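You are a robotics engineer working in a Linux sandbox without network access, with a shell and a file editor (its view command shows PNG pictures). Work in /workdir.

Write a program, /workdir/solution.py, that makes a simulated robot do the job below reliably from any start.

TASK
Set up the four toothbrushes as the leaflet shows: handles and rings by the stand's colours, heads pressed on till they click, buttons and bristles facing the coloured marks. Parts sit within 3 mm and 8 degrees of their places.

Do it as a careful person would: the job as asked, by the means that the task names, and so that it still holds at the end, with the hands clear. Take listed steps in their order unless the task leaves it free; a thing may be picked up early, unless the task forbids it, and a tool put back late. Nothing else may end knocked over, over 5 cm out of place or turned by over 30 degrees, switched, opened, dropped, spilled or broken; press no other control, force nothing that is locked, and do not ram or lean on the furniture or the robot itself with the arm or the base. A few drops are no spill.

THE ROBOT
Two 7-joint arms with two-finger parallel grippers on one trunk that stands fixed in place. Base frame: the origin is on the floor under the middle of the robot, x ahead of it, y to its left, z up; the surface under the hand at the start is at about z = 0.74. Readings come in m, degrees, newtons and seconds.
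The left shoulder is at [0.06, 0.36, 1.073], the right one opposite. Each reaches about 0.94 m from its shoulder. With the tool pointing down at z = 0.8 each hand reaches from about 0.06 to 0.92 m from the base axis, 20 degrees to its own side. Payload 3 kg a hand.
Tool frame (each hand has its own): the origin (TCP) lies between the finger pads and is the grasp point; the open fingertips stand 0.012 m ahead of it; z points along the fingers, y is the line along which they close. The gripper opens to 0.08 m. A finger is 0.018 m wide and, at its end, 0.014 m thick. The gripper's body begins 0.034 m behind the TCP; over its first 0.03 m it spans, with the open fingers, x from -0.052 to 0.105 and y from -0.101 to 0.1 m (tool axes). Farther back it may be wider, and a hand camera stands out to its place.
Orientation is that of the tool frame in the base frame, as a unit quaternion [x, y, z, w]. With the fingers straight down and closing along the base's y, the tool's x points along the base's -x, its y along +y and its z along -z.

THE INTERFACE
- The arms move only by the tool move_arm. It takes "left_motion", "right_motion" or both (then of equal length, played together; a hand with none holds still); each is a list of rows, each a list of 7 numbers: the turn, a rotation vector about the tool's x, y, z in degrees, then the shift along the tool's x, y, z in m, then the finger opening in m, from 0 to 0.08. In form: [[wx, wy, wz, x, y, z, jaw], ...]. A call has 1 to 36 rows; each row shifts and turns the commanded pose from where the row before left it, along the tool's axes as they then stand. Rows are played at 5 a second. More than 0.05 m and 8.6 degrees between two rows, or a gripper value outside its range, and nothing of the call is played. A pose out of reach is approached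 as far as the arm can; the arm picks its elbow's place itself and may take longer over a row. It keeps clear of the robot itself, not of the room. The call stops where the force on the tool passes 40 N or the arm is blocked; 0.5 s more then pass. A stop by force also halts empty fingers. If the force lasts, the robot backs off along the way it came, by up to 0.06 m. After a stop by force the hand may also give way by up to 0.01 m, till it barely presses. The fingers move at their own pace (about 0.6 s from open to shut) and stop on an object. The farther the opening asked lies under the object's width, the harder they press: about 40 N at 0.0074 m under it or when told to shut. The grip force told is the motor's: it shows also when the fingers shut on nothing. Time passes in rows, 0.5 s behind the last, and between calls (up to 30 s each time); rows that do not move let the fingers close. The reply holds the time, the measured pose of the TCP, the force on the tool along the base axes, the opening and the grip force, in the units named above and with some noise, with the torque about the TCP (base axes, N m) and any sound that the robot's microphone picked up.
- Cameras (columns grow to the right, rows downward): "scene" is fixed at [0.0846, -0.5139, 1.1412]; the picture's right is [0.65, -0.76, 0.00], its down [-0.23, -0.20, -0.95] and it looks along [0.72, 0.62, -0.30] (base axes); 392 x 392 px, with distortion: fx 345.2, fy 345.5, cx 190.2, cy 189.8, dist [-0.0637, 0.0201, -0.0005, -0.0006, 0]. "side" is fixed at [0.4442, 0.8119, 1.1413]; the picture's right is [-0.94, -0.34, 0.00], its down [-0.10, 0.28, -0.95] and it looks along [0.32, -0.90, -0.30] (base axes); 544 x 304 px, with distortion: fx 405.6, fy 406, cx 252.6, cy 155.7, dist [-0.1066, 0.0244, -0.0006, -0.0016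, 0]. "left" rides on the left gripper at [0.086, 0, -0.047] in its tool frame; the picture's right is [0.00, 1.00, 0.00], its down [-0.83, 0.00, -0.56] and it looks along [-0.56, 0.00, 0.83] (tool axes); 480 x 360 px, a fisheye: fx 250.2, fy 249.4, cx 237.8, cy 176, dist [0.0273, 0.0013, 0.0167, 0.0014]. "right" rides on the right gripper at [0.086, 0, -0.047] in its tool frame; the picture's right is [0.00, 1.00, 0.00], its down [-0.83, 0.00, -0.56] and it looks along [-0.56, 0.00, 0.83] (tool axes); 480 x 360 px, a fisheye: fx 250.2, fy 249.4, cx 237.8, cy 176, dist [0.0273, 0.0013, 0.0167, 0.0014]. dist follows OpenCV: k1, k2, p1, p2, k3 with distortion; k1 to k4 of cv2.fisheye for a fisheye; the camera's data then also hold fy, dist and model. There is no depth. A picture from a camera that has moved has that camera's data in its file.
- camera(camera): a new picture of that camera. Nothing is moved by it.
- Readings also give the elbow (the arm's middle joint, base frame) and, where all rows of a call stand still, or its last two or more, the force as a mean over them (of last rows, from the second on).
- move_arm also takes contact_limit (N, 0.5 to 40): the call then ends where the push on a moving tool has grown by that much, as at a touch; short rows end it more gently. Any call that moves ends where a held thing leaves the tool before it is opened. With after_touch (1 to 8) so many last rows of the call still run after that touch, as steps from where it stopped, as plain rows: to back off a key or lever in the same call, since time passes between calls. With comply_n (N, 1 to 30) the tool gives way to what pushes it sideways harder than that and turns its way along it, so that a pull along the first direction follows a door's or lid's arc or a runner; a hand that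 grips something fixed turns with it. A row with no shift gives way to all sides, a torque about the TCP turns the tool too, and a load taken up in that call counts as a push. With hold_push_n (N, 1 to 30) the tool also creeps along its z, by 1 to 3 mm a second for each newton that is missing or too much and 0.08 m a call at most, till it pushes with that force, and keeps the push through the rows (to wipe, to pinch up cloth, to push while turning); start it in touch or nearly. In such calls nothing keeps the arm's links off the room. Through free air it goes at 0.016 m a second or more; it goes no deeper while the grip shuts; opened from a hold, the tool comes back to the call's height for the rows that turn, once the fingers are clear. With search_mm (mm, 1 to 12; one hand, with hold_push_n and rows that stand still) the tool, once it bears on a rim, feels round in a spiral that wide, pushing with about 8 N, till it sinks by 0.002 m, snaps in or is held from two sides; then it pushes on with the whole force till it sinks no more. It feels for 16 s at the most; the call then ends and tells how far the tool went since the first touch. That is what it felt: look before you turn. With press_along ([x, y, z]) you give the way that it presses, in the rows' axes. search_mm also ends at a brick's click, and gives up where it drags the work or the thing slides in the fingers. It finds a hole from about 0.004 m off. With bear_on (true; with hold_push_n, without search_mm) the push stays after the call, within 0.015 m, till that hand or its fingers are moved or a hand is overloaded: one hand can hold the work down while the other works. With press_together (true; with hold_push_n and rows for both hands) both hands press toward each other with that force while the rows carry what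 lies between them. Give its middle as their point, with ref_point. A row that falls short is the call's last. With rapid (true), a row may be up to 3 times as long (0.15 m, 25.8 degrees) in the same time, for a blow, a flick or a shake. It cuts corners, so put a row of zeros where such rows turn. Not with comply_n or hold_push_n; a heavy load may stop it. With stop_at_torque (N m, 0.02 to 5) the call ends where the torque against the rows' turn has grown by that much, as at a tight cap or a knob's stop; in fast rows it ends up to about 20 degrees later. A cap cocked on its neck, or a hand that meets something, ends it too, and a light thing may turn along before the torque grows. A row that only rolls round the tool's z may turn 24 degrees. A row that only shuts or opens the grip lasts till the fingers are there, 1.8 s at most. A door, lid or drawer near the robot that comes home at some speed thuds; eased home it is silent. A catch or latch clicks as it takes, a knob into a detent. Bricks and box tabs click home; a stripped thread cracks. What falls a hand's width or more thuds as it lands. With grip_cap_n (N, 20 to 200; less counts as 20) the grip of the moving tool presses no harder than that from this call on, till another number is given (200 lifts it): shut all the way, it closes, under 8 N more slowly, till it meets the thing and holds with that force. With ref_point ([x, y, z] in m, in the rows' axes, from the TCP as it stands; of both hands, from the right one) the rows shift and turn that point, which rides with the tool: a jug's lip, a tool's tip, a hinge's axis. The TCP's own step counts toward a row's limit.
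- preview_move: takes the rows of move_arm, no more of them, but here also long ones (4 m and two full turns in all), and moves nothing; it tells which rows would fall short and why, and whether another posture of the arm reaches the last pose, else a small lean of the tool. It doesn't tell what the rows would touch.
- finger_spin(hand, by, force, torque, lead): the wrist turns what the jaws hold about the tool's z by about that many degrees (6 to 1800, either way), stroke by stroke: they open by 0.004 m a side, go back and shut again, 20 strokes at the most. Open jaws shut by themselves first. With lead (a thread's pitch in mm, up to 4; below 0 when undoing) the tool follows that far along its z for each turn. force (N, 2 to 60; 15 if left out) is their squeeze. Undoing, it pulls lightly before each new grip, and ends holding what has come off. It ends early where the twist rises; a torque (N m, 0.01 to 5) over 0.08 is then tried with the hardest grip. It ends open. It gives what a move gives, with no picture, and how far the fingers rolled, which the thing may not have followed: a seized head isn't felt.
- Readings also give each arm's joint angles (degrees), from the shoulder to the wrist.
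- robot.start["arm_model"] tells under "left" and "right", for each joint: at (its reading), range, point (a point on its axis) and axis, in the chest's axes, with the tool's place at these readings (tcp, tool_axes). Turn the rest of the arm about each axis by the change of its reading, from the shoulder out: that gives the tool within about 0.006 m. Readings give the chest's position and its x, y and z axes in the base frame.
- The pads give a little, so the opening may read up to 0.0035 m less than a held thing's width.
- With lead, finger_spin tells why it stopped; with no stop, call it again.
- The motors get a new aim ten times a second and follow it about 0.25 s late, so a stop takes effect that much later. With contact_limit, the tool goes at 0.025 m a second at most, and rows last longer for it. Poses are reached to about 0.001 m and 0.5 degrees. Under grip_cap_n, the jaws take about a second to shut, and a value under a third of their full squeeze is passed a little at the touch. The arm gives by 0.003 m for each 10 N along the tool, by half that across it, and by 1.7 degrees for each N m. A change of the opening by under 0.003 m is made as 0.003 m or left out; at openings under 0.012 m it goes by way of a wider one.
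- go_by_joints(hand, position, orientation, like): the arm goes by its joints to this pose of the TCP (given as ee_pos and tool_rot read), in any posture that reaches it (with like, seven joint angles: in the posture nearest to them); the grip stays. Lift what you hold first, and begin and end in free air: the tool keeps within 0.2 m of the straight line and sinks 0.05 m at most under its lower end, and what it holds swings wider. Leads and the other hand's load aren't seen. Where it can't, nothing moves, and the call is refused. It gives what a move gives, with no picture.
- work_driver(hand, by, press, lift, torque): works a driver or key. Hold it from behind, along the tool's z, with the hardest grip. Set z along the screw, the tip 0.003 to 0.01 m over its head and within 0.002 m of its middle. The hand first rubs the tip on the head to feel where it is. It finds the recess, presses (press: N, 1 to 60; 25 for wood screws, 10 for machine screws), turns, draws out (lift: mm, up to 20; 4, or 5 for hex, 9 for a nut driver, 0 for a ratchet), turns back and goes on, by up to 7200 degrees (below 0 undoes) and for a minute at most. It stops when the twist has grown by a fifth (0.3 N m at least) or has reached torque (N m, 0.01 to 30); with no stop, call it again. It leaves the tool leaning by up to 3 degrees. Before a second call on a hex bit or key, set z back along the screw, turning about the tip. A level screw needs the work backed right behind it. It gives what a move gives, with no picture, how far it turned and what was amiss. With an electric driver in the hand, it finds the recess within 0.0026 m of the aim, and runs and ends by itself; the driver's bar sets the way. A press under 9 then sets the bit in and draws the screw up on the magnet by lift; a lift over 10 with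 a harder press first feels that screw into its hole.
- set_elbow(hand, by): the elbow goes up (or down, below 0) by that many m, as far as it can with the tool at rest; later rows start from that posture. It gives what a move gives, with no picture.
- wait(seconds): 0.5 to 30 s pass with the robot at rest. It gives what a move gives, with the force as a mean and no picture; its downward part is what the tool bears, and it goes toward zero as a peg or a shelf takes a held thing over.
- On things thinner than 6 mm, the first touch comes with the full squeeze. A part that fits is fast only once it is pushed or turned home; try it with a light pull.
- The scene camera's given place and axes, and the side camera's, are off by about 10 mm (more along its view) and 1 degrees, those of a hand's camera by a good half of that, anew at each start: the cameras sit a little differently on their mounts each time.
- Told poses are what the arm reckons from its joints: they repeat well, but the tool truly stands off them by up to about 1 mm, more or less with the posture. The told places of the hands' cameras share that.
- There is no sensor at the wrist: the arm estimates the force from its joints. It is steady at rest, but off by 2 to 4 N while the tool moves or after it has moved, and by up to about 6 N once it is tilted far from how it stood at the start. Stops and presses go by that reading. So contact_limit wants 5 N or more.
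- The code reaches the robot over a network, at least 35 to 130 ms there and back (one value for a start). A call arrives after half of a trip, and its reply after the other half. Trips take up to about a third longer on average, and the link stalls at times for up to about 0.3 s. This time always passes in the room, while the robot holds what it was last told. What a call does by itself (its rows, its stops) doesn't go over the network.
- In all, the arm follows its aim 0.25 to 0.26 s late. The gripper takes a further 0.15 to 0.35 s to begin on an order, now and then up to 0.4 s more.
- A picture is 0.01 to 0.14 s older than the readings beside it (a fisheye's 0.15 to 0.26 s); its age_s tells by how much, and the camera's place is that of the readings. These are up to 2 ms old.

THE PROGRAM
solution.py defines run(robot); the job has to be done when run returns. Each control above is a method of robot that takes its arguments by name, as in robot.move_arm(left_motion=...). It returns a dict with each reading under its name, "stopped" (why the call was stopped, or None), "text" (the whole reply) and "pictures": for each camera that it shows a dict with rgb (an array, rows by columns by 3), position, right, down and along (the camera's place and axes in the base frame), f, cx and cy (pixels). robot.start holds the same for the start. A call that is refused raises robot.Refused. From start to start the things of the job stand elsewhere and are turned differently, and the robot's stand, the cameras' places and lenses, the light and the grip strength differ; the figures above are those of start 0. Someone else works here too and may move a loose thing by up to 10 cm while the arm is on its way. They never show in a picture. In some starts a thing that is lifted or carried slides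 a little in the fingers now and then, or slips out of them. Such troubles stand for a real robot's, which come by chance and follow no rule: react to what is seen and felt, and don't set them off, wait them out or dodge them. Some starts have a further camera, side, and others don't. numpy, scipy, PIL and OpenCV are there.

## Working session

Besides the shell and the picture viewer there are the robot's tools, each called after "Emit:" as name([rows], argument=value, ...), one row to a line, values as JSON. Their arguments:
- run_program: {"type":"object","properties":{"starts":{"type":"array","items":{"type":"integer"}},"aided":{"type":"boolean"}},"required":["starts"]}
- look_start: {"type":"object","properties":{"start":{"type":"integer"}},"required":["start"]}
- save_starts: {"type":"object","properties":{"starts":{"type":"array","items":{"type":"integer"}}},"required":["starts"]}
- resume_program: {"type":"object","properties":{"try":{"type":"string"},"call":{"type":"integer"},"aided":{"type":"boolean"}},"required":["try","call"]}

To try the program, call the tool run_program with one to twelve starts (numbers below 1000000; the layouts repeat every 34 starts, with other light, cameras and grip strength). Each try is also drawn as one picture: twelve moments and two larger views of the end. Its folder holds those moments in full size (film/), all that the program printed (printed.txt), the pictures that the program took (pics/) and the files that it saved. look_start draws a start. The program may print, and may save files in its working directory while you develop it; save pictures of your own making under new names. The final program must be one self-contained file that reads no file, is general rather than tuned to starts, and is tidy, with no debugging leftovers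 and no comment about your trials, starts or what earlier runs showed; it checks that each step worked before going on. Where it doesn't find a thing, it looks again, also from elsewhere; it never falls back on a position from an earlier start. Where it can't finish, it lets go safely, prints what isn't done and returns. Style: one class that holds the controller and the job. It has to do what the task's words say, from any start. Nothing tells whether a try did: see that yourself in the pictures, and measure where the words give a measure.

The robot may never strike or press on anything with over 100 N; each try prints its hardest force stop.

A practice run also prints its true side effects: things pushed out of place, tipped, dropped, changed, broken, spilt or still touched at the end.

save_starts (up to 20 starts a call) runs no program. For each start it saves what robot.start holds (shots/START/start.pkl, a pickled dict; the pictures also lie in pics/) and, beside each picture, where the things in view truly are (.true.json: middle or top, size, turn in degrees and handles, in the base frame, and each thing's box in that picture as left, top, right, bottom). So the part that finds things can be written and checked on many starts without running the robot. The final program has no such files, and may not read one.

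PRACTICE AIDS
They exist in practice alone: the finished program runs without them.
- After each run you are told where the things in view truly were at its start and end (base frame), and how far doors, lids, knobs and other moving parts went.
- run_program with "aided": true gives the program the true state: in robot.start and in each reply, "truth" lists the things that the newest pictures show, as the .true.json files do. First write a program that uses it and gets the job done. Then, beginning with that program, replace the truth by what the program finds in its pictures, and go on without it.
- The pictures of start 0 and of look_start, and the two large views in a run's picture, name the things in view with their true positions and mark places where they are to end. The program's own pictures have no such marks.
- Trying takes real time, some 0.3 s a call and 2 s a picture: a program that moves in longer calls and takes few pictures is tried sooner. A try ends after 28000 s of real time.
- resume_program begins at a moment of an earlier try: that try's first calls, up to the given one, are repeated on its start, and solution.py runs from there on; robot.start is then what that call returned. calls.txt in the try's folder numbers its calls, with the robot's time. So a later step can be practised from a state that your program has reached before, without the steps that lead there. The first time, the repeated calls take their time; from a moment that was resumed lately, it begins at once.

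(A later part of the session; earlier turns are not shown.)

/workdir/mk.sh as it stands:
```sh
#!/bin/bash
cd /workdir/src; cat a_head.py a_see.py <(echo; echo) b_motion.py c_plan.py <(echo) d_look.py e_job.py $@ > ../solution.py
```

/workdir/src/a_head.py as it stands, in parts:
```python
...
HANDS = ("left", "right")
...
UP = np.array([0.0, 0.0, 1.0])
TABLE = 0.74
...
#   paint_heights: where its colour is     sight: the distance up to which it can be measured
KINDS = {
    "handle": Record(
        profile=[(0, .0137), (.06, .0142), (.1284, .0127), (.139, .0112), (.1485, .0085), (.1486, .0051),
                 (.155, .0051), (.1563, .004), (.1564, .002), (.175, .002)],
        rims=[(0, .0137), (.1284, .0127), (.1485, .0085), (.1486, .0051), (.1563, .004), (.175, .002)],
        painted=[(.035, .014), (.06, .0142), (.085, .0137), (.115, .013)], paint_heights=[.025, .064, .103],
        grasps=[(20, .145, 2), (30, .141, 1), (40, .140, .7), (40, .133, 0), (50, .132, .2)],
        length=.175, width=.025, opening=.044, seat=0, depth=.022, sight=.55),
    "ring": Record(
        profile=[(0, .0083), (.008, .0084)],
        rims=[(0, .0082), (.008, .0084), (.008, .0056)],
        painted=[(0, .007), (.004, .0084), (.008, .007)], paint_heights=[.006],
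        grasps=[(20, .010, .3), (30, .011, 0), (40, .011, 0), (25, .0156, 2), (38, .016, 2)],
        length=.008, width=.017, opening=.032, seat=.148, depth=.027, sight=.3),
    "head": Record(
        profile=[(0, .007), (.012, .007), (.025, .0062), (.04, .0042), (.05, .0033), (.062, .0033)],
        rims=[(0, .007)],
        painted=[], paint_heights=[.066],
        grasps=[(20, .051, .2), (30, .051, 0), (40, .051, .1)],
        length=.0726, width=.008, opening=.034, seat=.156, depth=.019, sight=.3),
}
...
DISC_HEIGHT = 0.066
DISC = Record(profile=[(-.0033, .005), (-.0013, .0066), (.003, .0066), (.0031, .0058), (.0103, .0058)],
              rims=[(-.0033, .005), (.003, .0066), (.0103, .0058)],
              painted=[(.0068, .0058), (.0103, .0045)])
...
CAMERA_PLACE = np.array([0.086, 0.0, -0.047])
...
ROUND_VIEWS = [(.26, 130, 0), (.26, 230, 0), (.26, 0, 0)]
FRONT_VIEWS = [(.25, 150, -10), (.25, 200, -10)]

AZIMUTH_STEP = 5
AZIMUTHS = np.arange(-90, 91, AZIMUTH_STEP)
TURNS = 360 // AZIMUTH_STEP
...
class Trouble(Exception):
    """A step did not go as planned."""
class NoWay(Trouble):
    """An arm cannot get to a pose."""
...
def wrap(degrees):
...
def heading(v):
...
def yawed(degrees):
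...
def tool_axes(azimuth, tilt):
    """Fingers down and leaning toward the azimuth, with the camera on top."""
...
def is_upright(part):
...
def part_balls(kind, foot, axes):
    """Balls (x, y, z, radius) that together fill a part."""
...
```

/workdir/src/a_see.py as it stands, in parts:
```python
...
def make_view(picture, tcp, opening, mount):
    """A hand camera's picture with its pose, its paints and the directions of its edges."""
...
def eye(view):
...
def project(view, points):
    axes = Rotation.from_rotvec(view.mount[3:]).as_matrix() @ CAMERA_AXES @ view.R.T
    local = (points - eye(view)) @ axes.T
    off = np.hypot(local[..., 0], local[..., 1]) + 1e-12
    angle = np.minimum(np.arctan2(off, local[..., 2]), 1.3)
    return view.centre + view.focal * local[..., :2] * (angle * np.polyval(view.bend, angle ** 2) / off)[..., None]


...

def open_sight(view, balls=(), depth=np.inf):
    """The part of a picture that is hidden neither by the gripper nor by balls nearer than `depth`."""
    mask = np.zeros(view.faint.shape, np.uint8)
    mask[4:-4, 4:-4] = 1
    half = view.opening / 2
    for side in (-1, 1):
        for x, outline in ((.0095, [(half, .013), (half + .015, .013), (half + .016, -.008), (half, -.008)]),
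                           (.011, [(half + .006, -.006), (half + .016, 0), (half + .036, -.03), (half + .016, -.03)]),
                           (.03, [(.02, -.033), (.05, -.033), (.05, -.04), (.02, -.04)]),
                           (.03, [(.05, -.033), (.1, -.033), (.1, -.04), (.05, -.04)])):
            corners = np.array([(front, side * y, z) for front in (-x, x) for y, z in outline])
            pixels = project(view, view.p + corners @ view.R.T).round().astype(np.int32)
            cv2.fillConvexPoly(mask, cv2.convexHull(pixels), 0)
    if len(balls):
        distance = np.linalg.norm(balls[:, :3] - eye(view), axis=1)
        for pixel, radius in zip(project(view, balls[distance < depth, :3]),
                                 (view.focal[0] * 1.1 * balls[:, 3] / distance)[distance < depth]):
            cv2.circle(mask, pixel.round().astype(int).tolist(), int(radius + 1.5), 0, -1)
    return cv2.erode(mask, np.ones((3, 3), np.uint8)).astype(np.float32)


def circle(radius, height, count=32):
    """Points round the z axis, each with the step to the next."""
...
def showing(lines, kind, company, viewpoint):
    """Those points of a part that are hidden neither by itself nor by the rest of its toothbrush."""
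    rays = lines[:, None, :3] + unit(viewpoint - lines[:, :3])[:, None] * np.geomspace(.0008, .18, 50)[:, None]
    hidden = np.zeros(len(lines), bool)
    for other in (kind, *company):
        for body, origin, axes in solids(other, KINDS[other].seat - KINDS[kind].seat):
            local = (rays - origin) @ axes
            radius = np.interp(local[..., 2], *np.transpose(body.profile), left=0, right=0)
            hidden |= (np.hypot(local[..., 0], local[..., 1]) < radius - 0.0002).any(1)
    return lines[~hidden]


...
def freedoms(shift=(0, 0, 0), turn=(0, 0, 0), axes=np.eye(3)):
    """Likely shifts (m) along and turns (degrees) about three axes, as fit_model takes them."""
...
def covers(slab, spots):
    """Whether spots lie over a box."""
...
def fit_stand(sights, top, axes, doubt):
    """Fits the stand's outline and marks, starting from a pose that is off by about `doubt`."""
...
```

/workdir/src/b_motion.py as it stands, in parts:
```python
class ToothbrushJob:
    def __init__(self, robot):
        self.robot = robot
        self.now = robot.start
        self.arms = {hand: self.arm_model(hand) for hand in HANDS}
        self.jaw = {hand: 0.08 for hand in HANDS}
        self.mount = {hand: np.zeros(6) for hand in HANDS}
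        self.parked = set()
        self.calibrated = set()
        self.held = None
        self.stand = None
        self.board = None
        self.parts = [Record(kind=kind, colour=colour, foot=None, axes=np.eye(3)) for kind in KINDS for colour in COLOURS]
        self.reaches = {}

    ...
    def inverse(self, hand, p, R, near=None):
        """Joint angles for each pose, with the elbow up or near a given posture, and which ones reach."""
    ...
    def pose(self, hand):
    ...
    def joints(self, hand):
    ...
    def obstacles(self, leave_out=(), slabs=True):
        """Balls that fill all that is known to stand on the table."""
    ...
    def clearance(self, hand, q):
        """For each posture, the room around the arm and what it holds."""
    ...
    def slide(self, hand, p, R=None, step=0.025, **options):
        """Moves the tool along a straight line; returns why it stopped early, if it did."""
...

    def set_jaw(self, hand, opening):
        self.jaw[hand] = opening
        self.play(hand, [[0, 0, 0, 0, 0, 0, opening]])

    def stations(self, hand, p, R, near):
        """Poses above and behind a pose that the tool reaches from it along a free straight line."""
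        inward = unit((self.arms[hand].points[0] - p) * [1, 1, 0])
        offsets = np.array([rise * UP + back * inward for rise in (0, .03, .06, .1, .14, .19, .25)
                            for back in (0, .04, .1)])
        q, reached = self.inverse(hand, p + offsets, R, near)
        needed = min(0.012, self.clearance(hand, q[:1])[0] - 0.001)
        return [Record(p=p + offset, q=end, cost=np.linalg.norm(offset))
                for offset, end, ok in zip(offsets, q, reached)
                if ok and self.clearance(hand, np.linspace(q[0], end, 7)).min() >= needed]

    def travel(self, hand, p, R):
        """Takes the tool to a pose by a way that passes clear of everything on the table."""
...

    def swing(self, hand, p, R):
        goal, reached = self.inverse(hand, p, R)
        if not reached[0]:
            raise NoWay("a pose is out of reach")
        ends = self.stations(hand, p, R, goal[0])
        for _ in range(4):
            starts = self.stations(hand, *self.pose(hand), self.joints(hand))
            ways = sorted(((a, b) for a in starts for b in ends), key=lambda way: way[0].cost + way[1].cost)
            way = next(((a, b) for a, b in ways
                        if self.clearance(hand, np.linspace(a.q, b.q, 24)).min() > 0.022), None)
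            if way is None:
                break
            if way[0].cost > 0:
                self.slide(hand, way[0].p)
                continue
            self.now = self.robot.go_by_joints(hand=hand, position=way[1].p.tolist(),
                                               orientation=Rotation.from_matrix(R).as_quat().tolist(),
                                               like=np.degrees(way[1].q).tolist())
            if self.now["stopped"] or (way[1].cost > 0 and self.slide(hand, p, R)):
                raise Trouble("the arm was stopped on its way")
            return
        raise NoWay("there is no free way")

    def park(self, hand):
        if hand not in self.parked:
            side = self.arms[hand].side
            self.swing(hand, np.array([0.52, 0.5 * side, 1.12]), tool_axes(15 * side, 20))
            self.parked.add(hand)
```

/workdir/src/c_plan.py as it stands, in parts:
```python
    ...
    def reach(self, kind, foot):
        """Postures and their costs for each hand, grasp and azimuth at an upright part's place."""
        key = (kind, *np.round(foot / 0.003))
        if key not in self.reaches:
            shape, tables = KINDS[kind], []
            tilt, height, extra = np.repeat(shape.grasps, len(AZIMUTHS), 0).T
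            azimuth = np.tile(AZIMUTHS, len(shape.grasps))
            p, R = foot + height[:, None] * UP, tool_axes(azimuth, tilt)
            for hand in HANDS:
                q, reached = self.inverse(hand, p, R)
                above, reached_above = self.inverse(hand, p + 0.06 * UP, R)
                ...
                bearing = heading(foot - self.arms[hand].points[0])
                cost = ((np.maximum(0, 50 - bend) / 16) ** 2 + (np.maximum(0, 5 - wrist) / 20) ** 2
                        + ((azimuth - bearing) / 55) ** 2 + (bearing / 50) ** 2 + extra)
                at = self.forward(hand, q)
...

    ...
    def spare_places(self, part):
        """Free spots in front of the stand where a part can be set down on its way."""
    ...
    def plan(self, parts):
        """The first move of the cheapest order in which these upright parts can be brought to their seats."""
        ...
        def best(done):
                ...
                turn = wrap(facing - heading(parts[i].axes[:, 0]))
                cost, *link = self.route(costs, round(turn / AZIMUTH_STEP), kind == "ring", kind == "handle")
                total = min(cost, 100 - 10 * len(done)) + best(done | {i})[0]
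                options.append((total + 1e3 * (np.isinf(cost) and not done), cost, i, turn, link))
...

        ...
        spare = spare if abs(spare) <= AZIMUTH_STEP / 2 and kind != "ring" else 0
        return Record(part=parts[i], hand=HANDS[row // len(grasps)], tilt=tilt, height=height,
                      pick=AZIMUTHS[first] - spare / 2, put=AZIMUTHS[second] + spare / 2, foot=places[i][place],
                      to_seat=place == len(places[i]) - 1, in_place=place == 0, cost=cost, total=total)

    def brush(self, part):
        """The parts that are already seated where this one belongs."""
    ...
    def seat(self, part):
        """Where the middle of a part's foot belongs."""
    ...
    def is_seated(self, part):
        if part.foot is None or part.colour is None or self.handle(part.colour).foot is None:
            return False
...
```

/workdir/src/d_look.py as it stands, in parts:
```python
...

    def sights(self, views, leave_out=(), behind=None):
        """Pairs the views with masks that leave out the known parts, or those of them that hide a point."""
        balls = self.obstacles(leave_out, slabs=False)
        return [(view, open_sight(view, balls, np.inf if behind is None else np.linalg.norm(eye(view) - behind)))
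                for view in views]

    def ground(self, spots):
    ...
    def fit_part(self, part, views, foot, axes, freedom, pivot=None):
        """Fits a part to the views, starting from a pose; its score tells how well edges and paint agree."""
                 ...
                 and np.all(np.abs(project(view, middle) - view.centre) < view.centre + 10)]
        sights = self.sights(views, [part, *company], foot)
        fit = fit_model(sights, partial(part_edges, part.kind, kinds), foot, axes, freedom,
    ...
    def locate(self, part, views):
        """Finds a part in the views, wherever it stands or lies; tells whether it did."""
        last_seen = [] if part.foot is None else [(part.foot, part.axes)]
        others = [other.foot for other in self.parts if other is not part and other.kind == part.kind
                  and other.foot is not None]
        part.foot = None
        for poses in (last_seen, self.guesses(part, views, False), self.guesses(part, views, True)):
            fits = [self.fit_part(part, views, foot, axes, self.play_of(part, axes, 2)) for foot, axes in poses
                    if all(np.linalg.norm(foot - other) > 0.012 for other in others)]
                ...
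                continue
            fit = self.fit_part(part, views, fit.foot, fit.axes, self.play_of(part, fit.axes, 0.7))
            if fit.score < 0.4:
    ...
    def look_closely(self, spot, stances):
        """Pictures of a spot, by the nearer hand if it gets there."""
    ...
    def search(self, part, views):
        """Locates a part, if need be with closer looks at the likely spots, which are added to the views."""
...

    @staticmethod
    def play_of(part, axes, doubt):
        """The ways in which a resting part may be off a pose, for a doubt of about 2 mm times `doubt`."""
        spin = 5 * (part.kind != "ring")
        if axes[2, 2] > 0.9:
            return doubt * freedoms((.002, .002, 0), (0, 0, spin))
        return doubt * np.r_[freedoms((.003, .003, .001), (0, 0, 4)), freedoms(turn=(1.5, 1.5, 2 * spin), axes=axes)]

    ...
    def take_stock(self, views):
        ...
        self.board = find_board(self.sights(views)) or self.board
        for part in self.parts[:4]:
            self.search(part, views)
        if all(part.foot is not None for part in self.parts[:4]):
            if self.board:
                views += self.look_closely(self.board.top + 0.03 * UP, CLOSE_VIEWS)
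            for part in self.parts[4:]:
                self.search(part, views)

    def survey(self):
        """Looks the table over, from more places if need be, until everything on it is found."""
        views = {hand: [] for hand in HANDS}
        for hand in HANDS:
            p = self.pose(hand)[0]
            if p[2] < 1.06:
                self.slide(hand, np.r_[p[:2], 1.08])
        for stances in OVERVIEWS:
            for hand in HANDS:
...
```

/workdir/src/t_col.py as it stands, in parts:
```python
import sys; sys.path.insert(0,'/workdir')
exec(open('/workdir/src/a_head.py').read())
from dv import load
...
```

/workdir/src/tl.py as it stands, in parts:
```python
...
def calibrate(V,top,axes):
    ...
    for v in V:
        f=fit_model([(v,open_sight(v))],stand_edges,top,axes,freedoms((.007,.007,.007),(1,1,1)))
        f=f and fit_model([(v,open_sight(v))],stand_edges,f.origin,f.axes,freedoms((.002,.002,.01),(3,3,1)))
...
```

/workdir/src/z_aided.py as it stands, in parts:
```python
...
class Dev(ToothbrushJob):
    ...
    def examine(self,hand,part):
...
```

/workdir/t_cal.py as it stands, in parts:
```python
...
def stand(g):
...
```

View /workdir/v/a.png

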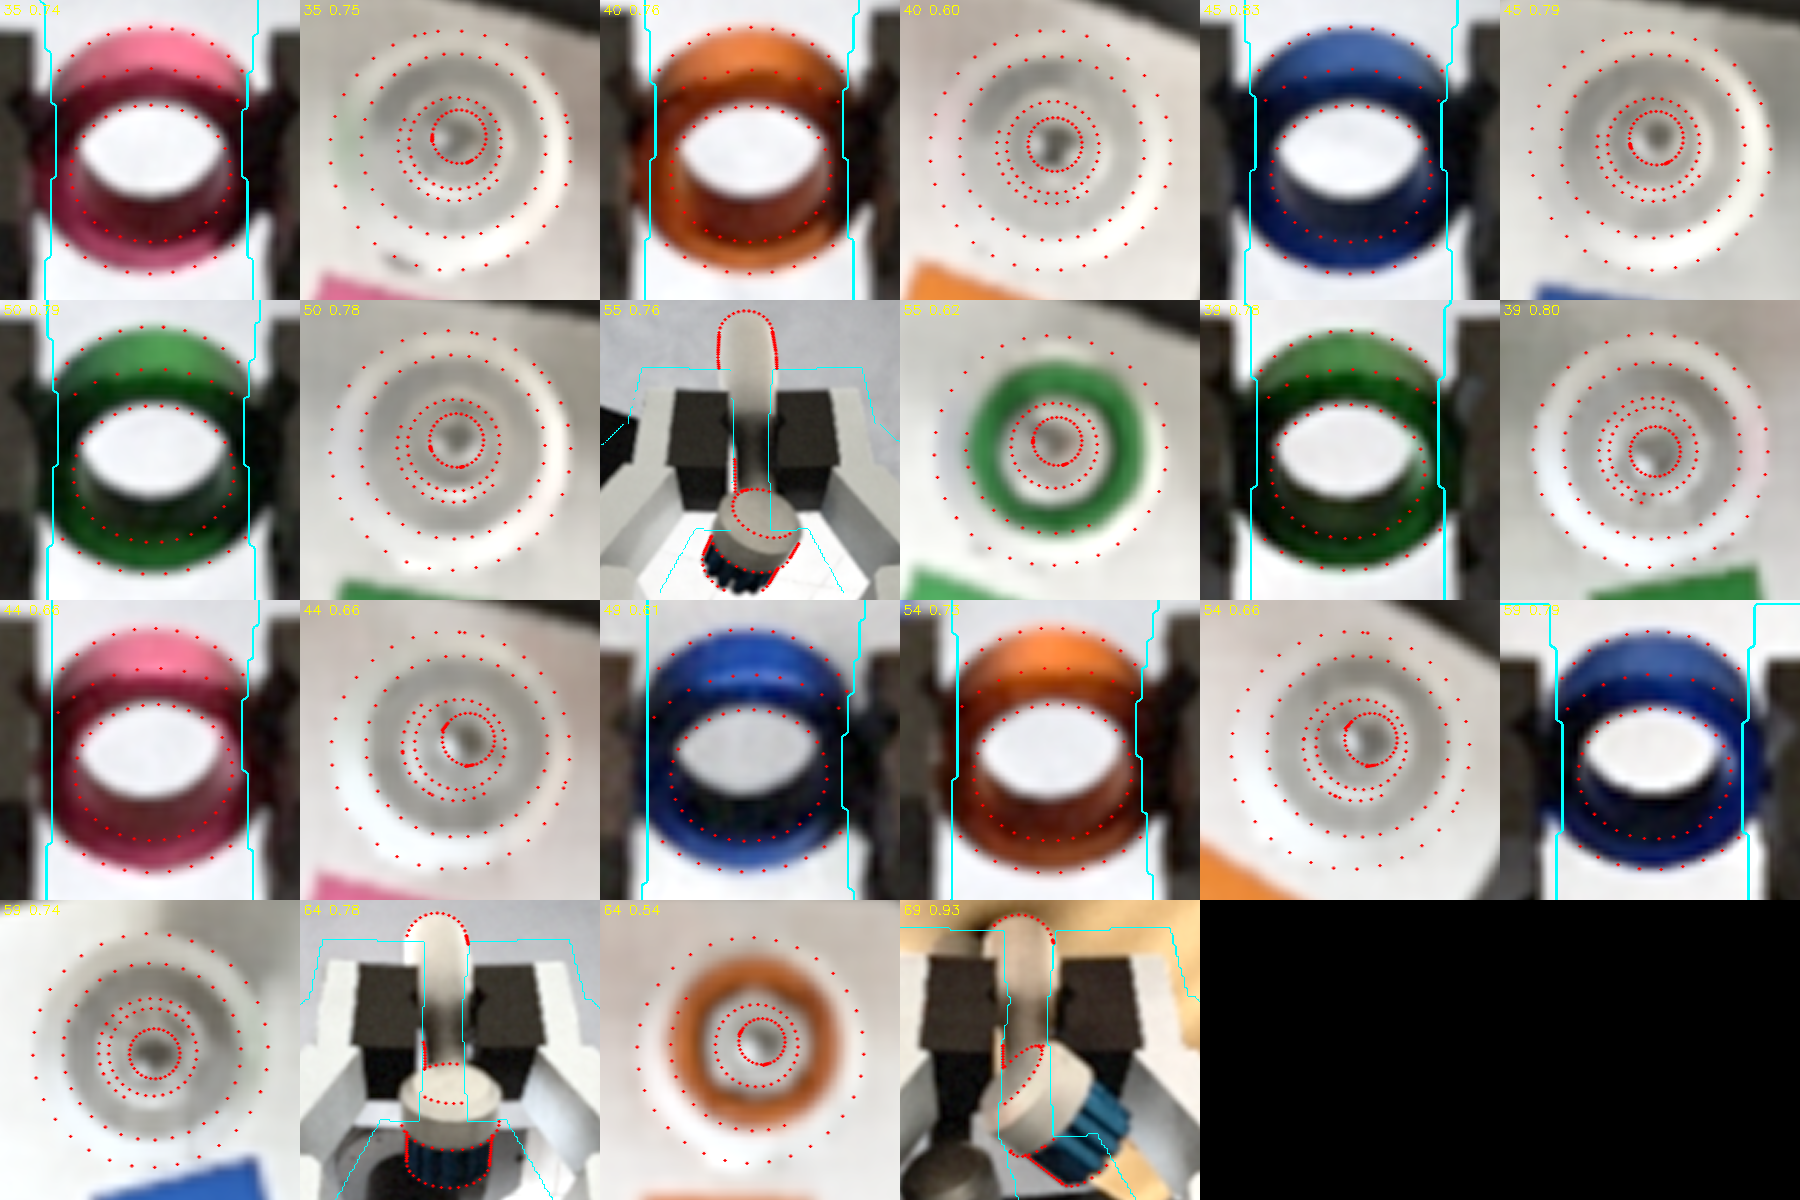

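```bash
cd /workdir; python - <<'E'
def sub(f,*pairs):
    s=open(f).read()
    for a,b in pairs:
        assert a in s,(f,a); s=s.replace(a,b)
    open(f,'w').write(s)
sub('src/a_head.py',
("rims=[(0, .0082), (.008, .0084), (.008, .0056)],","rims=[(0, .0082), (0, .0056), (.008, .0084), (.008, .0056)], bore=.0056,"),
("(.1563, .004), (.175, .002)],\n        painted","(.1563, .004), (.175, .002)], bore=0,\n        painted"),
("rims=[(0, .007)],","rims=[(0, .007)], bore=0,"),
("(.0103, .0058)],\n              painted","(.0103, .0058)], bore=0,\n              painted"),
("depth=.022, sight=.55)","depth=.022, mouth=.022, inside=.008, sight=.55)"),
("depth=.027, sight=.3)","depth=.027, mouth=.008, inside=.0055, sight=.3)"),
("depth=.019, sight=.3)","depth=.019, mouth=.019, inside=.013, sight=.3)"),
("KINDS = {","#   mouth, inside: the heights over its seat at which it enters and at which it is surely in\nKINDS = {"),
("FRONT_VIEWS = [(.25, 150, -10), (.25, 200, -10)]","FRONT_VIEWS = [(.24, 150, -12), (.24, 205, -12)]"))
sub('src/a_see.py',
("hidden |= (np.hypot(local[..., 0], local[..., 1]) < radius - 0.0002).any(1)","off = np.hypot(local[..., 0], local[..., 1])\n            hidden |= ((off < radius - 0.0002) & (off > 1.03 * body.bore)).any(1)"),
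('''def open_sight(view, balls=(), depth=np.inf):
    """The part of a picture that is hidden neither by the gripper nor by balls nearer than `depth`."""
    mask = np.zeros(view.faint.shape, np.uint8)
    mask[4:-4, 4:-4] = 1
''','''def open_sight(view, balls, subject):
    """The part of a picture in which neither the gripper nor any of the balls hides the subject's balls."""
    def draw(chosen, margin, value):
        radii = view.focal[0] * 1.1 * chosen[:, 3] / np.linalg.norm(chosen[:, :3] - eye(view), axis=1)
        for pixel, radius in zip(project(view, chosen[:, :3]).round().astype(int).tolist(), radii):
            cv2.circle(mask, pixel, int(radius + margin), value, -1)

    mask = np.ones(view.faint.shape, np.uint8)
'''),
('''    if len(balls):
        distance = np.linalg.norm(balls[:, :3] - eye(view), axis=1)
        for pixel, radius in zip(project(view, balls[distance < depth, :3]),
                                 (view.focal[0] * 1.1 * balls[:, 3] / distance)[distance < depth]):
            cv2.circle(mask, pixel.round().astype(int).tolist(), int(radius + 1.5), 0, -1)
    return cv2.erode(mask, np.ones((3, 3), np.uint8)).astype(np.float32)
''','''    local = (subject[:, :3] - view.p) @ view.R
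    draw(subject[(local[:, 0] > 0.002) & (local[:, 2] < -0.004)], 6, 1)
    depth = np.linalg.norm(subject[:, :3] - eye(view), axis=1).max() if len(subject) else np.inf
    draw(balls[np.linalg.norm(balls[:, :3] - eye(view), axis=1) < depth], 1.5, 0)
    mask = np.pad(mask[4:-4, 4:-4], 4)
    return cv2.erode(mask, np.ones((3, 3), np.uint8)).astype(np.float32)
'''))
sub('src/d_look.py',
('''    def sights(self, views, leave_out=(), behind=None):
        """Pairs the views with masks that leave out the known parts, or those of them that hide a point."""
        balls = self.obstacles(leave_out, slabs=False)
        return [(view, open_sight(view, balls, np.inf if behind is None else np.linalg.norm(eye(view) - behind)))
                for view in views]
''','''    def sights(self, views, leave_out=(), subject=np.zeros((0, 4))):
        """Pairs the views with masks that leave out the known parts, or those of them that may hide a subject."""
        balls = self.obstacles(leave_out, slabs=False)
        return [(view, open_sight(view, balls, subject)) for view in views]
'''),
("self.sights(views, [part, *company], foot)","self.sights(views, [part, *company], part_balls(part.kind, foot, axes))"),
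("self.play_of(part, axes, 2)","2 * self.play_of(part, foot, axes)"),
("self.play_of(part, fit.axes, 0.7)","0.7 * self.play_of(part, fit.foot, fit.axes)"),
('''    @staticmethod
    def play_of(part, axes, doubt):
        """The ways in which a resting part may be off a pose, for a doubt of about 2 mm times `doubt`."""
''','''    def play_of(self, part, foot, axes):
        """The ways in which a resting part may be a little off a pose."""
'''),
("return doubt * freedoms((.002, .002, 0), (0, 0, spin))","return freedoms((.002, .002, .001 * covers(self.stand, foot)), (0, 0, spin))"),
("return doubt * np.r_[","return np.r_["),
("""        last_seen = [] if part.foot is None else [(part.foot, part.axes)]
""","""        likely = [] if part.foot is None else [(part.foot, part.axes)]
        if part.kind != "handle" and self.is_seated(self.handle(part.colour)):
            likely.append((self.seat(part), self.stand.axes))
"""),("for poses in (last_seen,","for poses in (likely,"),
("""        for part in self.parts[:4]:
            self.search""","""        if any(map(self.is_seated, self.parts)):
            views += self.look_closely(self.stand.top + 0.13 * UP, FRONT_VIEWS)
        for part in self.parts[:4]:
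            self.search"""),
("            if self.board:\n","            if self.board and not all(map(self.is_seated, self.parts)):\n"),
)
s=open('src/d_look.py').read()
s+='''    def examine(self, hand, part):
        """Measures a resting part again from where the hand is."""
        freedom = 1.4 * self.play_of(part, part.foot, part.axes)
        if is_upright(part):
            freedom = freedoms((.003, .003, 0), (0, 0, 7 * (part.kind == "head")))
        fit = self.fit_part(part, [self.look(hand)], part.foot, part.axes, freedom)
        self.note("examine", part, fit)
        if fit.support < 0.35 or np.linalg.norm(fit.foot - part.foot) > 0.006:
            raise Trouble(f"the {part.colour} {part.kind} is not where it was")
        part.foot, part.axes = fit.foot, fit.axes

    def examine_hold(self):
        """Measures how the held part sits in the fingers; gives the picture."""
        self.check_hold()
        held, view = self.held, self.look(self.held.hand)
        part, across = held.part, view.R[:, 1]
        part.foot, part.axes = view.p + view.R @ held.foot, view.R @ held.axes
        own = np.c_[np.cross(across, part.axes[:, 2]), across, part.axes[:, 2]]
        freedom = freedoms((.001, .0005, .0015), (.7, 2, 4 * (part.kind == "head")), own)
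        fits = [self.fit_part(part, [view], part.foot, part.axes, doubt * freedom, view.p) for doubt in (1, 2.5, 5)]
        fit = fits[np.argmax([fit.support - 0.03 * i for i, fit in enumerate(fits)])]
        if fit.support:
            fit = self.fit_part(part, [view], fit.foot, fit.axes, freedom, view.p)
        self.note("hold", part, fit, fits)
        if fit.support < 0.35:
            raise Trouble(f"the {part.kind} does not show between the fingers")
        part.foot, part.axes = fit.foot, fit.axes
        held.foot, held.axes = (fit.foot - view.p) @ view.R, view.R.T @ fit.axes
        return view

    def examine_seat(self, part, view):
        """Measures the well or the handle that takes a part."""
        if part.kind == "handle":
            fit = fit_stand(self.sights([view]), self.stand.top, self.stand.axes, 0.002)
            self.note("well", part, fit)
            if not fit or fit.support < 0.6:
                raise Trouble("the stand is not where it was")
            self.stand.top, self.stand.axes = fit.origin, fit.axes
            return
        handle = self.handle(part.colour)
        foot, doubt = handle.foot, 0.002
        for other in reversed([other for other in self.brush(part) if other is not part]):
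            lift = KINDS[other.kind].seat * UP
            fit = self.fit_part(other, [view], foot + lift, other.axes, freedoms((doubt, doubt, 0)))
            self.note("host", other, fit)
            if fit.support < 0.3:
                raise Trouble(f"the {other.colour} {other.kind} is not where it was")
            foot, doubt = fit.foot - lift, 0.0006
        handle.foot = foot

    def inspect(self):
        """Measures the parts in the stand from the front."""
        views = self.look_closely(self.stand.top + 0.13 * UP, FRONT_VIEWS)
        for part in list(filter(self.is_seated, self.parts)):
            foot = part.foot
            if not self.locate(part, views):
                part.foot = foot
                raise Trouble(f"the {part.colour} {part.kind} does not show in its place")

'''
open('src/d_look.py','w').write(s)

s=open('src/b_motion.py').read()
a=s.index("    def swing("); b=s.index("    def park(")
s=s[:a]+'''    def free_way(self, hand, starts, ends):
        """The nearest pair of stations between which the joints can turn with nothing in the way."""
        for a, b in sorted(product(starts, ends), key=lambda way: way[0].cost + way[1].cost):
            if self.clearance(hand, np.linspace(a.q, b.q, 24)).min() > 0.022:
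                return a, b
        return None

    def swing(self, hand, p, R):
        goal, reached = self.inverse(hand, p, R)
        if not reached[0]:
            raise NoWay("a pose is out of reach")
        ends, side = self.stations(hand, p, R, goal[0]), self.arms[hand].side
        for _ in range(6):
            starts = self.stations(hand, *self.pose(hand), self.joints(hand))
            way = self.free_way(hand, starts, ends)
            direct = way is not None
            if not direct:
                detours = [self.stations(hand, np.array([0.56, side * y, 1.14]), tool_axes(side * azimuth, 25), None)[:1]
                           for y, azimuth in product((0.1, 0.35), (-20, 20))]
                way = self.free_way(hand, starts, [via[0] for via in detours if self.free_way(hand, via, ends)])
            if way is None:
                break
            start, end = way
            if start.cost > 0:
                self.glide(hand, start.p)
                continue
            try:
                self.now = self.robot.go_by_joints(hand=hand, position=end.p.tolist(), like=np.degrees(end.q).tolist(),
                                                   orientation=Rotation.from_matrix(end.R).as_quat().tolist())
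            except self.robot.Refused as refusal:
                self.note("refused", refusal)
                ends = [other for other in ends if other.cost > end.cost + 0.03]
                continue
            if self.now["stopped"]:
                raise Trouble("the arm was stopped on its way")
            if direct:
                if end.cost > 0:
                    self.glide(hand, p, R)
                return
        raise NoWay("there is no free way")

'''+s[b:]
s=s.replace("return [Record(p=p + offset, q=end,","return [Record(p=p + offset, R=R, q=end,")
s=s.replace("(0, .03, .06, .1, .14, .19, .25)","(0, .03, .06, .1, .14, .19, .25, .32)")
s=s.replace('''    def set_jaw(''','''    def glide(self, hand, p, R=None, step=0.025):
        """Slides through free air."""
        if self.slide(hand, p, R, step):
            raise Trouble("the arm was stopped on its way")

    def set_jaw(''')
open('src/b_motion.py','w').write(s)

sub('src/c_plan.py',
("+ ((azimuth - bearing) / 55) ** 2 + (bearing / 50) ** 2 + extra)","+ ((azimuth - bearing) / 60) ** 2 + (bearing / 50) ** 2 + q[:, 2] ** 2 / 2 + q[:, 4] ** 2 + extra)"),
("kind == \"ring\", kind == \"handle\")","kind == \"ring\",\n                                         kind == \"handle\" or len(costs) == 1)"),
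('''        return Record(part=parts[i], hand=HANDS[row // len(grasps)], tilt=tilt, height=height,
                      pick=AZIMUTHS[first] - spare / 2, put=AZIMUTHS[second] + spare / 2, foot=places[i][place],
                      to_seat=place == len(places[i]) - 1, in_place=place == 0, cost=cost, total=total)
''','''        turn = AZIMUTHS[second] - AZIMUTHS[first] + spare
        return Record(part=parts[i], hand=HANDS[row // len(grasps)], height=height,
                      R=tool_axes(AZIMUTHS[first] - spare / 2, tilt), foot=places[i][place],
                      axes=yawed(heading(parts[i].axes[:, 0]) + turn),
                      to_seat=place == len(places[i]) - 1, in_place=place == 0)
'''),
("if part.foot is None or part.colour is None or self.handle","if part.foot is None or self.handle"))
E
cat > src/e_job.py <<'E'
    # ------------------------------------------------------------------ handling

    def hover(self, hand, p, R, rise):
        """Goes above and behind a pose, from where the camera looks down at it; gives the rise."""
        behind = -(R @ CAMERA_PLACE) * [1, 1, 0]
        for extra, share in sorted(product(np.arange(0, .2, .02), (1, .5, 0)),
                                   key=lambda option: option[0] + 0.08 * (1 - option[1])):
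            above = p + (rise + extra) * UP
            q, reached = self.inverse(hand, np.linspace(above + share * behind, above, 5), R)
            if reached.all() and self.clearance(hand, q).min() > 0.009:
                self.travel(hand, above + share * behind, R)
                return rise + extra
        raise NoWay("there is no room above a place")

    def descend(self, hand, p, R, entry, beyond=0.0):
        """Lowers the tool to a pose, steering until it is `entry` above it; gives the height that remains."""
        for height in (entry + 0.008, entry + 0.003, entry + 0.0015, -beyond):
            if self.slide(hand, p + height * UP, R, step=0.005 if height > entry else 0.003, contact_limit=7):
                break
        return self.pose(hand)[0][2] - p[2]

    def top_of(self, part):
        """The height of the highest point at a part's place."""
        parts = [part, *self.brush(part)] if self.is_seated(part) else [part]
        return max(part_balls(one.kind, one.foot, one.axes)[:, 2:].sum(1).max() for one in parts)

    def pick(self, move):
        part, hand, R, shape = move.part, move.hand, move.R, KINDS[move.part.kind]

        def grasp():
            return part.foot + move.height * part.axes[:, 2]

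        self.set_jaw(hand, shape.opening)
        rise = self.hover(hand, grasp(), R, max(self.top_of(part) + 0.03 - grasp()[2], 0.05))
        self.examine(hand, part)
        self.glide(hand, grasp() + rise * UP, R)
        self.examine(hand, part)
        self.glide(hand, grasp() + rise * UP, R)
        if self.descend(hand, grasp(), R, 0.003) > 0.003:
            raise Trouble(f"something is in the way of the {part.kind}")
        self.examine(hand, part)
        if np.linalg.norm((grasp() - self.pose(hand)[0])[:2]) > 0.0005:
            self.slide(hand, np.r_[grasp()[:2], self.pose(hand)[0][2]], R, contact_limit=7)
        self.set_jaw(hand, 0.0)
        p, R = self.pose(hand)
        middle = (grasp() - p) @ R * [1, 0, 1]
        axes = R.T @ part.axes
        self.held = Record(hand=hand, part=part, foot=middle - move.height * axes[:, 2], axes=axes, origin=part.foot)
        self.note("shut", part)
        self.check_hold()
        if not (move.in_place and part.kind == "head"):
            self.glide(hand, p + (0.003 if move.in_place else shape.depth + 0.01) * UP, step=0.006)
        self.examine_hold()

    def check_hold(self):
        held = self.held
        if self.now[held.hand + "_width"] < KINDS[held.part.kind].width / 2:
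            self.held = None
            raise Trouble(f"the {held.part.kind} is not in the fingers")

    def tool_for(self, foot, axes):
        """The tool's pose that gives the held part this pose."""
        R = axes @ self.held.axes.T
        return foot - R @ self.held.foot, R

    def put(self, move):
        part, hand, shape = move.part, move.hand, KINDS[move.part.kind]
        if move.in_place:
            p, R = self.tool_for(self.seat(part) if move.to_seat else move.foot, move.axes)
            self.slide(hand, np.r_[p[:2], self.pose(hand)[0][2]], R)
            self.slide(hand, p - 0.001 * UP, R, step=0.002, contact_limit=7)
        elif move.to_seat:
            self.insert(hand, part, move.axes)
        else:
            rise = self.hover(hand, *self.tool_for(move.foot, move.axes), 0.02)
            self.glide(hand, *self.tool_for(move.foot + rise * UP, move.axes))
            self.examine_hold()
            if self.descend(hand, *self.tool_for(move.foot, move.axes), 0.0, 0.003) > 0.007:
                raise Trouble(f"something is under the {part.kind}")
        self.check_hold()
        if move.to_seat and part.kind == "head":
            self.press(hand, part)
        p, R = self.pose(hand)
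        foot = self.seat(part) if move.to_seat else np.r_[(p + R @ self.held.foot)[:2], move.foot[2]]
        part.foot, part.axes = foot, move.axes
        self.release(hand, shape.opening, self.top_of(part) + 0.035)
        self.examine(hand, part)

    def insert(self, hand, part, axes):
        """Lowers the held part into its well or onto its handle, looking anew whenever it meets the rim."""
        shape = KINDS[part.kind]
        for offset in TRIAL_OFFSETS:
            rise = self.hover(hand, *self.tool_for(self.seat(part), axes), shape.depth + 0.02)
            self.examine_seat(part, self.examine_hold())
            self.glide(hand, *self.tool_for(self.seat(part) + rise * UP, axes))
            self.examine_hold()
            p, R = self.tool_for(self.seat(part) + offset, axes)
            self.glide(hand, p + rise * UP, R)
            left = self.descend(hand, p, R, shape.mouth, 0.001)
            self.note("down", part, offset, left)
            self.check_hold()
            if left < shape.inside:
                return
            self.glide(hand, p + rise * UP, R, step=0.01)
        raise Trouble(f"the {part.colour} {part.kind} does not go in")

    def press(self, hand, part):
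        """Presses the held head down, harder each time, until it clicks."""
        down = (-UP @ self.pose(hand)[1]).tolist()
        for force in (14, 20, 25, 30):
            self.play(hand, [[0, 0, 0, 0, 0, 0, 0]] * 10, hold_push_n=force, press_along=down)
            self.note("press", part, force)
            part.clicked = part.clicked or "snap" in self.now["text"]
            if part.clicked:
                break
        for _ in range(4):
            push = self.now[hand + "_force"][2]
            if push > 5:
                self.slide(hand, self.pose(hand)[0] + 0.0003 * (push - 2) * UP)
        self.note("eased", part)

    def release(self, hand, opening, height):
        self.held = None
        self.set_jaw(hand, opening)
        p = self.pose(hand)[0]
        self.glide(hand, np.r_[p[:2], max(height, p[2])], step=0.012)

    def set_down(self):
        """Frees the hand of its part at a spare place, or else where the part came from."""
        held, part = self.held, self.held.part
        p, R = self.pose(held.hand)
        self.slide(held.hand, p + (KINDS[part.kind].depth + 0.01) * UP, step=0.01)
        facing = heading(R @ held.axes[:, 0])
        for foot, turn in product([*self.spare_places(part), held.origin], (0, -30, 30, -60, 60)):
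            try:
                self.put(Record(part=part, hand=held.hand, foot=foot, axes=yawed(facing + turn),
                                to_seat=False, in_place=False))
            except Trouble:
                pass
            if not self.held:
                return
        p = self.pose(held.hand)[0]
        self.slide(held.hand, np.r_[p[:2], TABLE], step=0.005, contact_limit=7)
        self.release(held.hand, KINDS[part.kind].opening, p[2])

    # ------------------------------------------------------------------ the job

    def is_done(self, part):
        if not self.is_seated(part) or not is_upright(part):
            return False
        askew = abs(wrap(heading(part.axes[:, 0]) - heading(self.stand.axes[:, 0])))
        proud = part.foot[2] - self.seat(part)[2]
        return {"handle": askew < 3.5, "ring": proud < 0.002, "head": part.clicked and askew < 6.5}[part.kind]

    def next_move(self):
        """The next move of the first step that is not finished, once the steps before it have been inspected."""
        for kind in KINDS:
            waiting = [part for part in self.parts if part.kind == kind and not self.is_done(part)]
            if not waiting and kind not in self.inspected:
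                self.inspect()
                self.inspected.add(kind)
                return self.next_move()
            if waiting:
                self.inspected.discard(kind)
                if any(part.foot is None for part in waiting):
                    raise Trouble(f"a {kind} is not to be seen")
                return self.plan(waiting)
        return None

    def run(self):
        lost, troubles = True, 0
        for _ in range(40):
            try:
                if self.held:
                    self.check_hold()
                    self.set_down()
                if lost:
                    self.survey()
                    lost = False
                move = self.next_move()
                if move is None:
                    break
                self.note("move", move)
                self.pick(move)
                self.put(move)
            except Trouble as trouble:
                self.note("TROUBLE", trouble)
                lost, troubles = True, troubles + 1
                if troubles > 5:
                    break
        for hand in HANDS:
            self.park(hand)


def run(robot):
    ToothbrushJob(robot).run()
E
python - <<'E'
exec(open('/dev/stdin').read()) if 0 else None
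def sub(f,*pairs):
    s=open(f).read()
    for a,b in pairs:
        assert a in s,(f,a); s=s.replace(a,b)
    open(f,'w').write(s)
sub('/workdir/src/a_head.py',("AZIMUTH_STEP = 5\n","TRIAL_OFFSETS = 0.001 * np.array([[0, 0, 0], [0, 0, 0], [1, 0, 0], [-1, 0, 0], [0, 1, 0], [0, -1, 0]])\nAZIMUTH_STEP = 5\n"))
sub('/workdir/src/b_motion.py',("foot=None, axes=np.eye(3)) for kind","foot=None, axes=np.eye(3), clicked=False)\n                      for kind"),("        self.held = None\n        self.stand","        self.inspected = set()\n        self.held = None\n        self.stand"))
sub('/workdir/src/d_look.py',("""            for part in self.parts[4:]:
                self.search(part, views)
""","""            for part in self.parts[4:]:
                self.search(part, views)
            self.share_heads()

    def share_heads(self):
        \"\"\"Gives each loose head the handle that lies on its side of the row.\"\"\"
        loose = [part for part in self.parts if part.kind == "head" and part.foot is not None and not self.is_seated(part)]
        colours = sorted((part.colour for part in loose), key=self.stand.colours.index)
        for part, colour in zip(sorted(loose, key=lambda part: part.foot @ self.stand.axes[:, 1]), colours):
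            part.colour = colour
"""))
E
cat > src/z_dev.py <<'E'


import pickle, traceback
np.set_printoptions(suppress=True,linewidth=200,legacy='1.25')
class Dev(ToothbrushJob):
    log=[]; lines=[]; tag='survey'; T=None; hand='left'
    def say(s,*a): s.lines.append('%4.0f '%s.now['time_s']+' '.join(map(str,a)))
    def look(s,hand):
        s.now=s.robot.wait(seconds=.5); s.hand=hand
        L=s.robot.camera(camera=hand); P=dict(L['pictures'][hand]); P['png']=cv2.imencode('.png',P.pop('rgb'))[1]; s.T=L.get('truth')
        import sys; tag=sys._getframe(1).f_code.co_name
        s.log.append(dict(tag=tag,cam=hand,pic=P,truth=s.T,mount=s.mount[hand].copy(),now={k:v for k,v in s.now.items() if k not in('pictures','truth','text')},
            state=pickle.dumps((s.stand,s.board,s.parts,s.held))))
        return make_view(L['pictures'][hand], s.now[hand + "_ee_pos"], s.now[hand + "_width"], s.mount[hand])
    def play(s,hand,rows,**o):
        r=super().play(hand,rows,**o); s.heard(); return r
    def heard(s):
        for l in s.now['text'].split('\n'):
            if l.startswith(('heard','out of')) or (l.startswith('stopped') and 'force on the tool changed' not in l): s.say('   !!',l[:150])
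    def err(s,part,foot,axes):
        if not s.T: return ''
        n={'handle':f'{part.colour} toothbrush handle','ring':f'{part.colour} marker ring','head':'brush head'}[part.kind]
        T=[t for t in s.T if t['name']==n]
        if not T: return 'unseen'
        c=foot+axes@[.0017*(part.kind=='head'),0,KINDS[part.kind].length/2]
        t=min(T,key=lambda t:np.linalg.norm(t['centre']-c))
        return 'err %s'%((c-t['centre'])*1e3).round(1).tolist()+('' if part.kind=='ring' else ' yaw%+.0f'%wrap(heading(axes[:,0])-t['yaw']+90))+(' TILT %s'%t['tilt'] if t['tilt'] else '')
    def note(s,tag,*a):
        n=len(s.log)-1; h=s.hand; L=s.now
        if tag in('examine','hold','host'):
            p,f=a[:2]
            if not f.support: return s.say(' ',n,tag,'NO FIT')
            d=Rotation.from_matrix(f.axes@p.axes.T).as_rotvec(degrees=True)
            s.say(' ',n,tag,'sup %.2f'%f.support,'d',((f.foot-p.foot)*1e3).round(1).tolist(),'rot',d.round(1).tolist() if abs(d).max()>.3 else '',s.err(p,f.foot,f.axes),[round(x.support,2) for x in a[2]] if tag=='hold' and f.support<.6 else '')
        elif tag=='well': s.say(' ',n,tag,a[1] and ('sup %.2f'%a[1].support,((a[1].origin-s.stand.top)*1e3).round(1).tolist()))
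        elif tag=='locate':
            p,f,fs=a
            if fs: s.say(' ',n,'locate',p.colour,p.kind,len(fs),'%.2f'%f.score,*((f.foot.round(3).tolist(),'sup %.2f paint %.2f'%(f.support,f.paint),'hd %.0f up %.2f'%(heading(f.axes[:,0]),f.axes[2,2])) if f.score else ()))
        elif tag=='button': s.say('    button',a[1],'%.2f'%a[2])
        elif tag=='move':
            m=a[0]; s.hand=m.hand; s.say('MOVE',m.part.colour,m.part.kind,m.hand,'tilt %.0f az %.0f h %.4f turn %.0f'%(np.degrees(np.arccos(-m.R[2,2])),heading(m.R[:,0]),m.height,wrap(heading(m.axes[:,0])-heading(m.part.axes[:,0]))),'seat' if m.to_seat else 'spare','inplace'*bool(m.in_place),m.part.foot.round(3).tolist())
        elif tag in('shut','down','press','eased'): s.say('  ',tag,*[(np.round(np.array(x)*1e3,1).tolist() if tag=='down' else x) for x in a[1:]],'z',L[h+'_ee_pos'][2],'F',L[h+'_force'],'w',L[h+'_width'],*(('q',[round(v) for v in L[h+'_joint angles']]) if tag in('shut','down') else ()))
        else: s.say(tag,*a)
    def report(s,tag):
        if s.stand: s.say(tag,' '.join('%s%s:%s'%(p.colour[0],p.kind[:2],'?' if p.foot is None else '%s/%.0f'%(((p.foot-s.seat(p))*1e3).round(1).tolist(),wrap(heading(p.axes[:,0])-heading(s.stand.axes[:,0]))*(p.kind!='ring'))) for p in s.parts if p.foot is None or s.is_seated(p)))
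    def inspect(s): super().inspect(); s.report('INSPECT')
    def survey(s): super().survey(); s.report('SURVEY')
def run(robot):
    J=Dev(robot)
    try: J.run()
    except Exception: J.say(traceback.format_exc()); print('CRASH')
    pickle.dump(J.log,open('log.pkl','wb')); open('dev.txt','w').write('\n'.join(J.lines).replace(', ',' ')+'\n')
    print('moves',sum('MOVE' in l for l in J.lines),[l[5:70] for l in J.lines if 'TROUBLE' in l])
E
./mk.sh z_dev.py; python -c "import solution"; sed -i 's/open_sight(v)/open_sight(v,np.zeros((0,4)),np.zeros((0,4)))/g' src/tl.py; python src/t_h.py seat_head released_head lifted_handle | grep -E "head|hand|seat_ring"
```

```text
lifted_handle    11 nan 0 mean [-0.1 -0.1  0.2  0.   0.3] sd [0.5 0.7 0.5 0.  0.2] max [0.8 1.3 1.1 0.1 0.7] sup 0.63 0.81 paint 0.0
lifted_head      3 nan 0 mean [-0.3  0.2 -0.1  0.2  0.8] sd [0.5 0.2 0.5 0.8 0.6] max [0.9 0.5 0.7 1.2 1.6] sup 0.66 0.85 paint 0.08
open_handle      11 nan 0 mean [ 0.2 -0.1  0.   0.   0. ] sd [0.3 0.5 0.  0.  0. ] max [0.7 1.  0.  0.  0. ] sup 0.7 0.79 paint 0.0
open_head        3 nan 0 mean [-0.1  0.1  0.   0.7  0. ] sd [0.2 0.3 0.  0.5 0. ] max [0.4 0.5 0.  1.2 0. ] sup 0.59 0.76 paint 0.19
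over_handle      11 nan 0 mean [ 0.2 -0.1  0.   0.   0. ] sd [0.3 0.4 0.  0.  0. ] max [0.8 1.  0.  0.  0. ] sup 0.62 0.77 paint 0.0
over_head        3 nan 0 mean [-0.1 -0.1  0.   0.4  0. ] sd [0.3 0.2 0.  0.5 0. ] max [0.4 0.3 0.  1.1 0. ] sup 0.89 0.89 paint 0.46
released_handle  10 nan 0 mean [-0.2 -0.3  0.   0.   0. ] sd [0.4 0.5 0.  0.  0. ] max [0.8 1.  0.  0.  0. ] sup 0.73 0.78 paint 0.0
released_head    3 nan 0 mean [-0.3  0.2  0.  -0.9  0. ] sd [1.  0.4 0.  0.8 0. ] max [1.7 0.6 0.  2.  0. ] sup 0.25 0.64 paint 0.0
seat_handle      10 nan 0 mean [-0.5 -0.3  0.3 -0.3  0.4] sd [0.7 0.6 0.6 1.1 0.2] max [1.5 1.5 1.2 3.6 0.7] sup 0.66 0.8 paint 0.0
seat_head        3 nan 0 mean [ 0.2 -0.1  0.4  0.1  1.4] sd [0.4 0.2 0.9 0.9 1. ] max [0.7 0.3 1.1 1.1 2.5] sup 0.78 0.79 paint 0.28
seat_ring        9 nan 0 mean [ 0.3 -0.3  0.2 -0.2  1.4] sd [0.4 0.5 0.7 0.4 0.3] max [0.7 1.  1.7 1.1 1.8] sup 0.71 0.8 paint 0.67
target_head      2 nan 0 mean [ 0.3 -0.6  0.   0.   0. ] sd [0.7 0.8 0.  0.  0. ] max [1.  1.3 0.  0.  0. ] sup 0.58 0.59 paint 0.0
```

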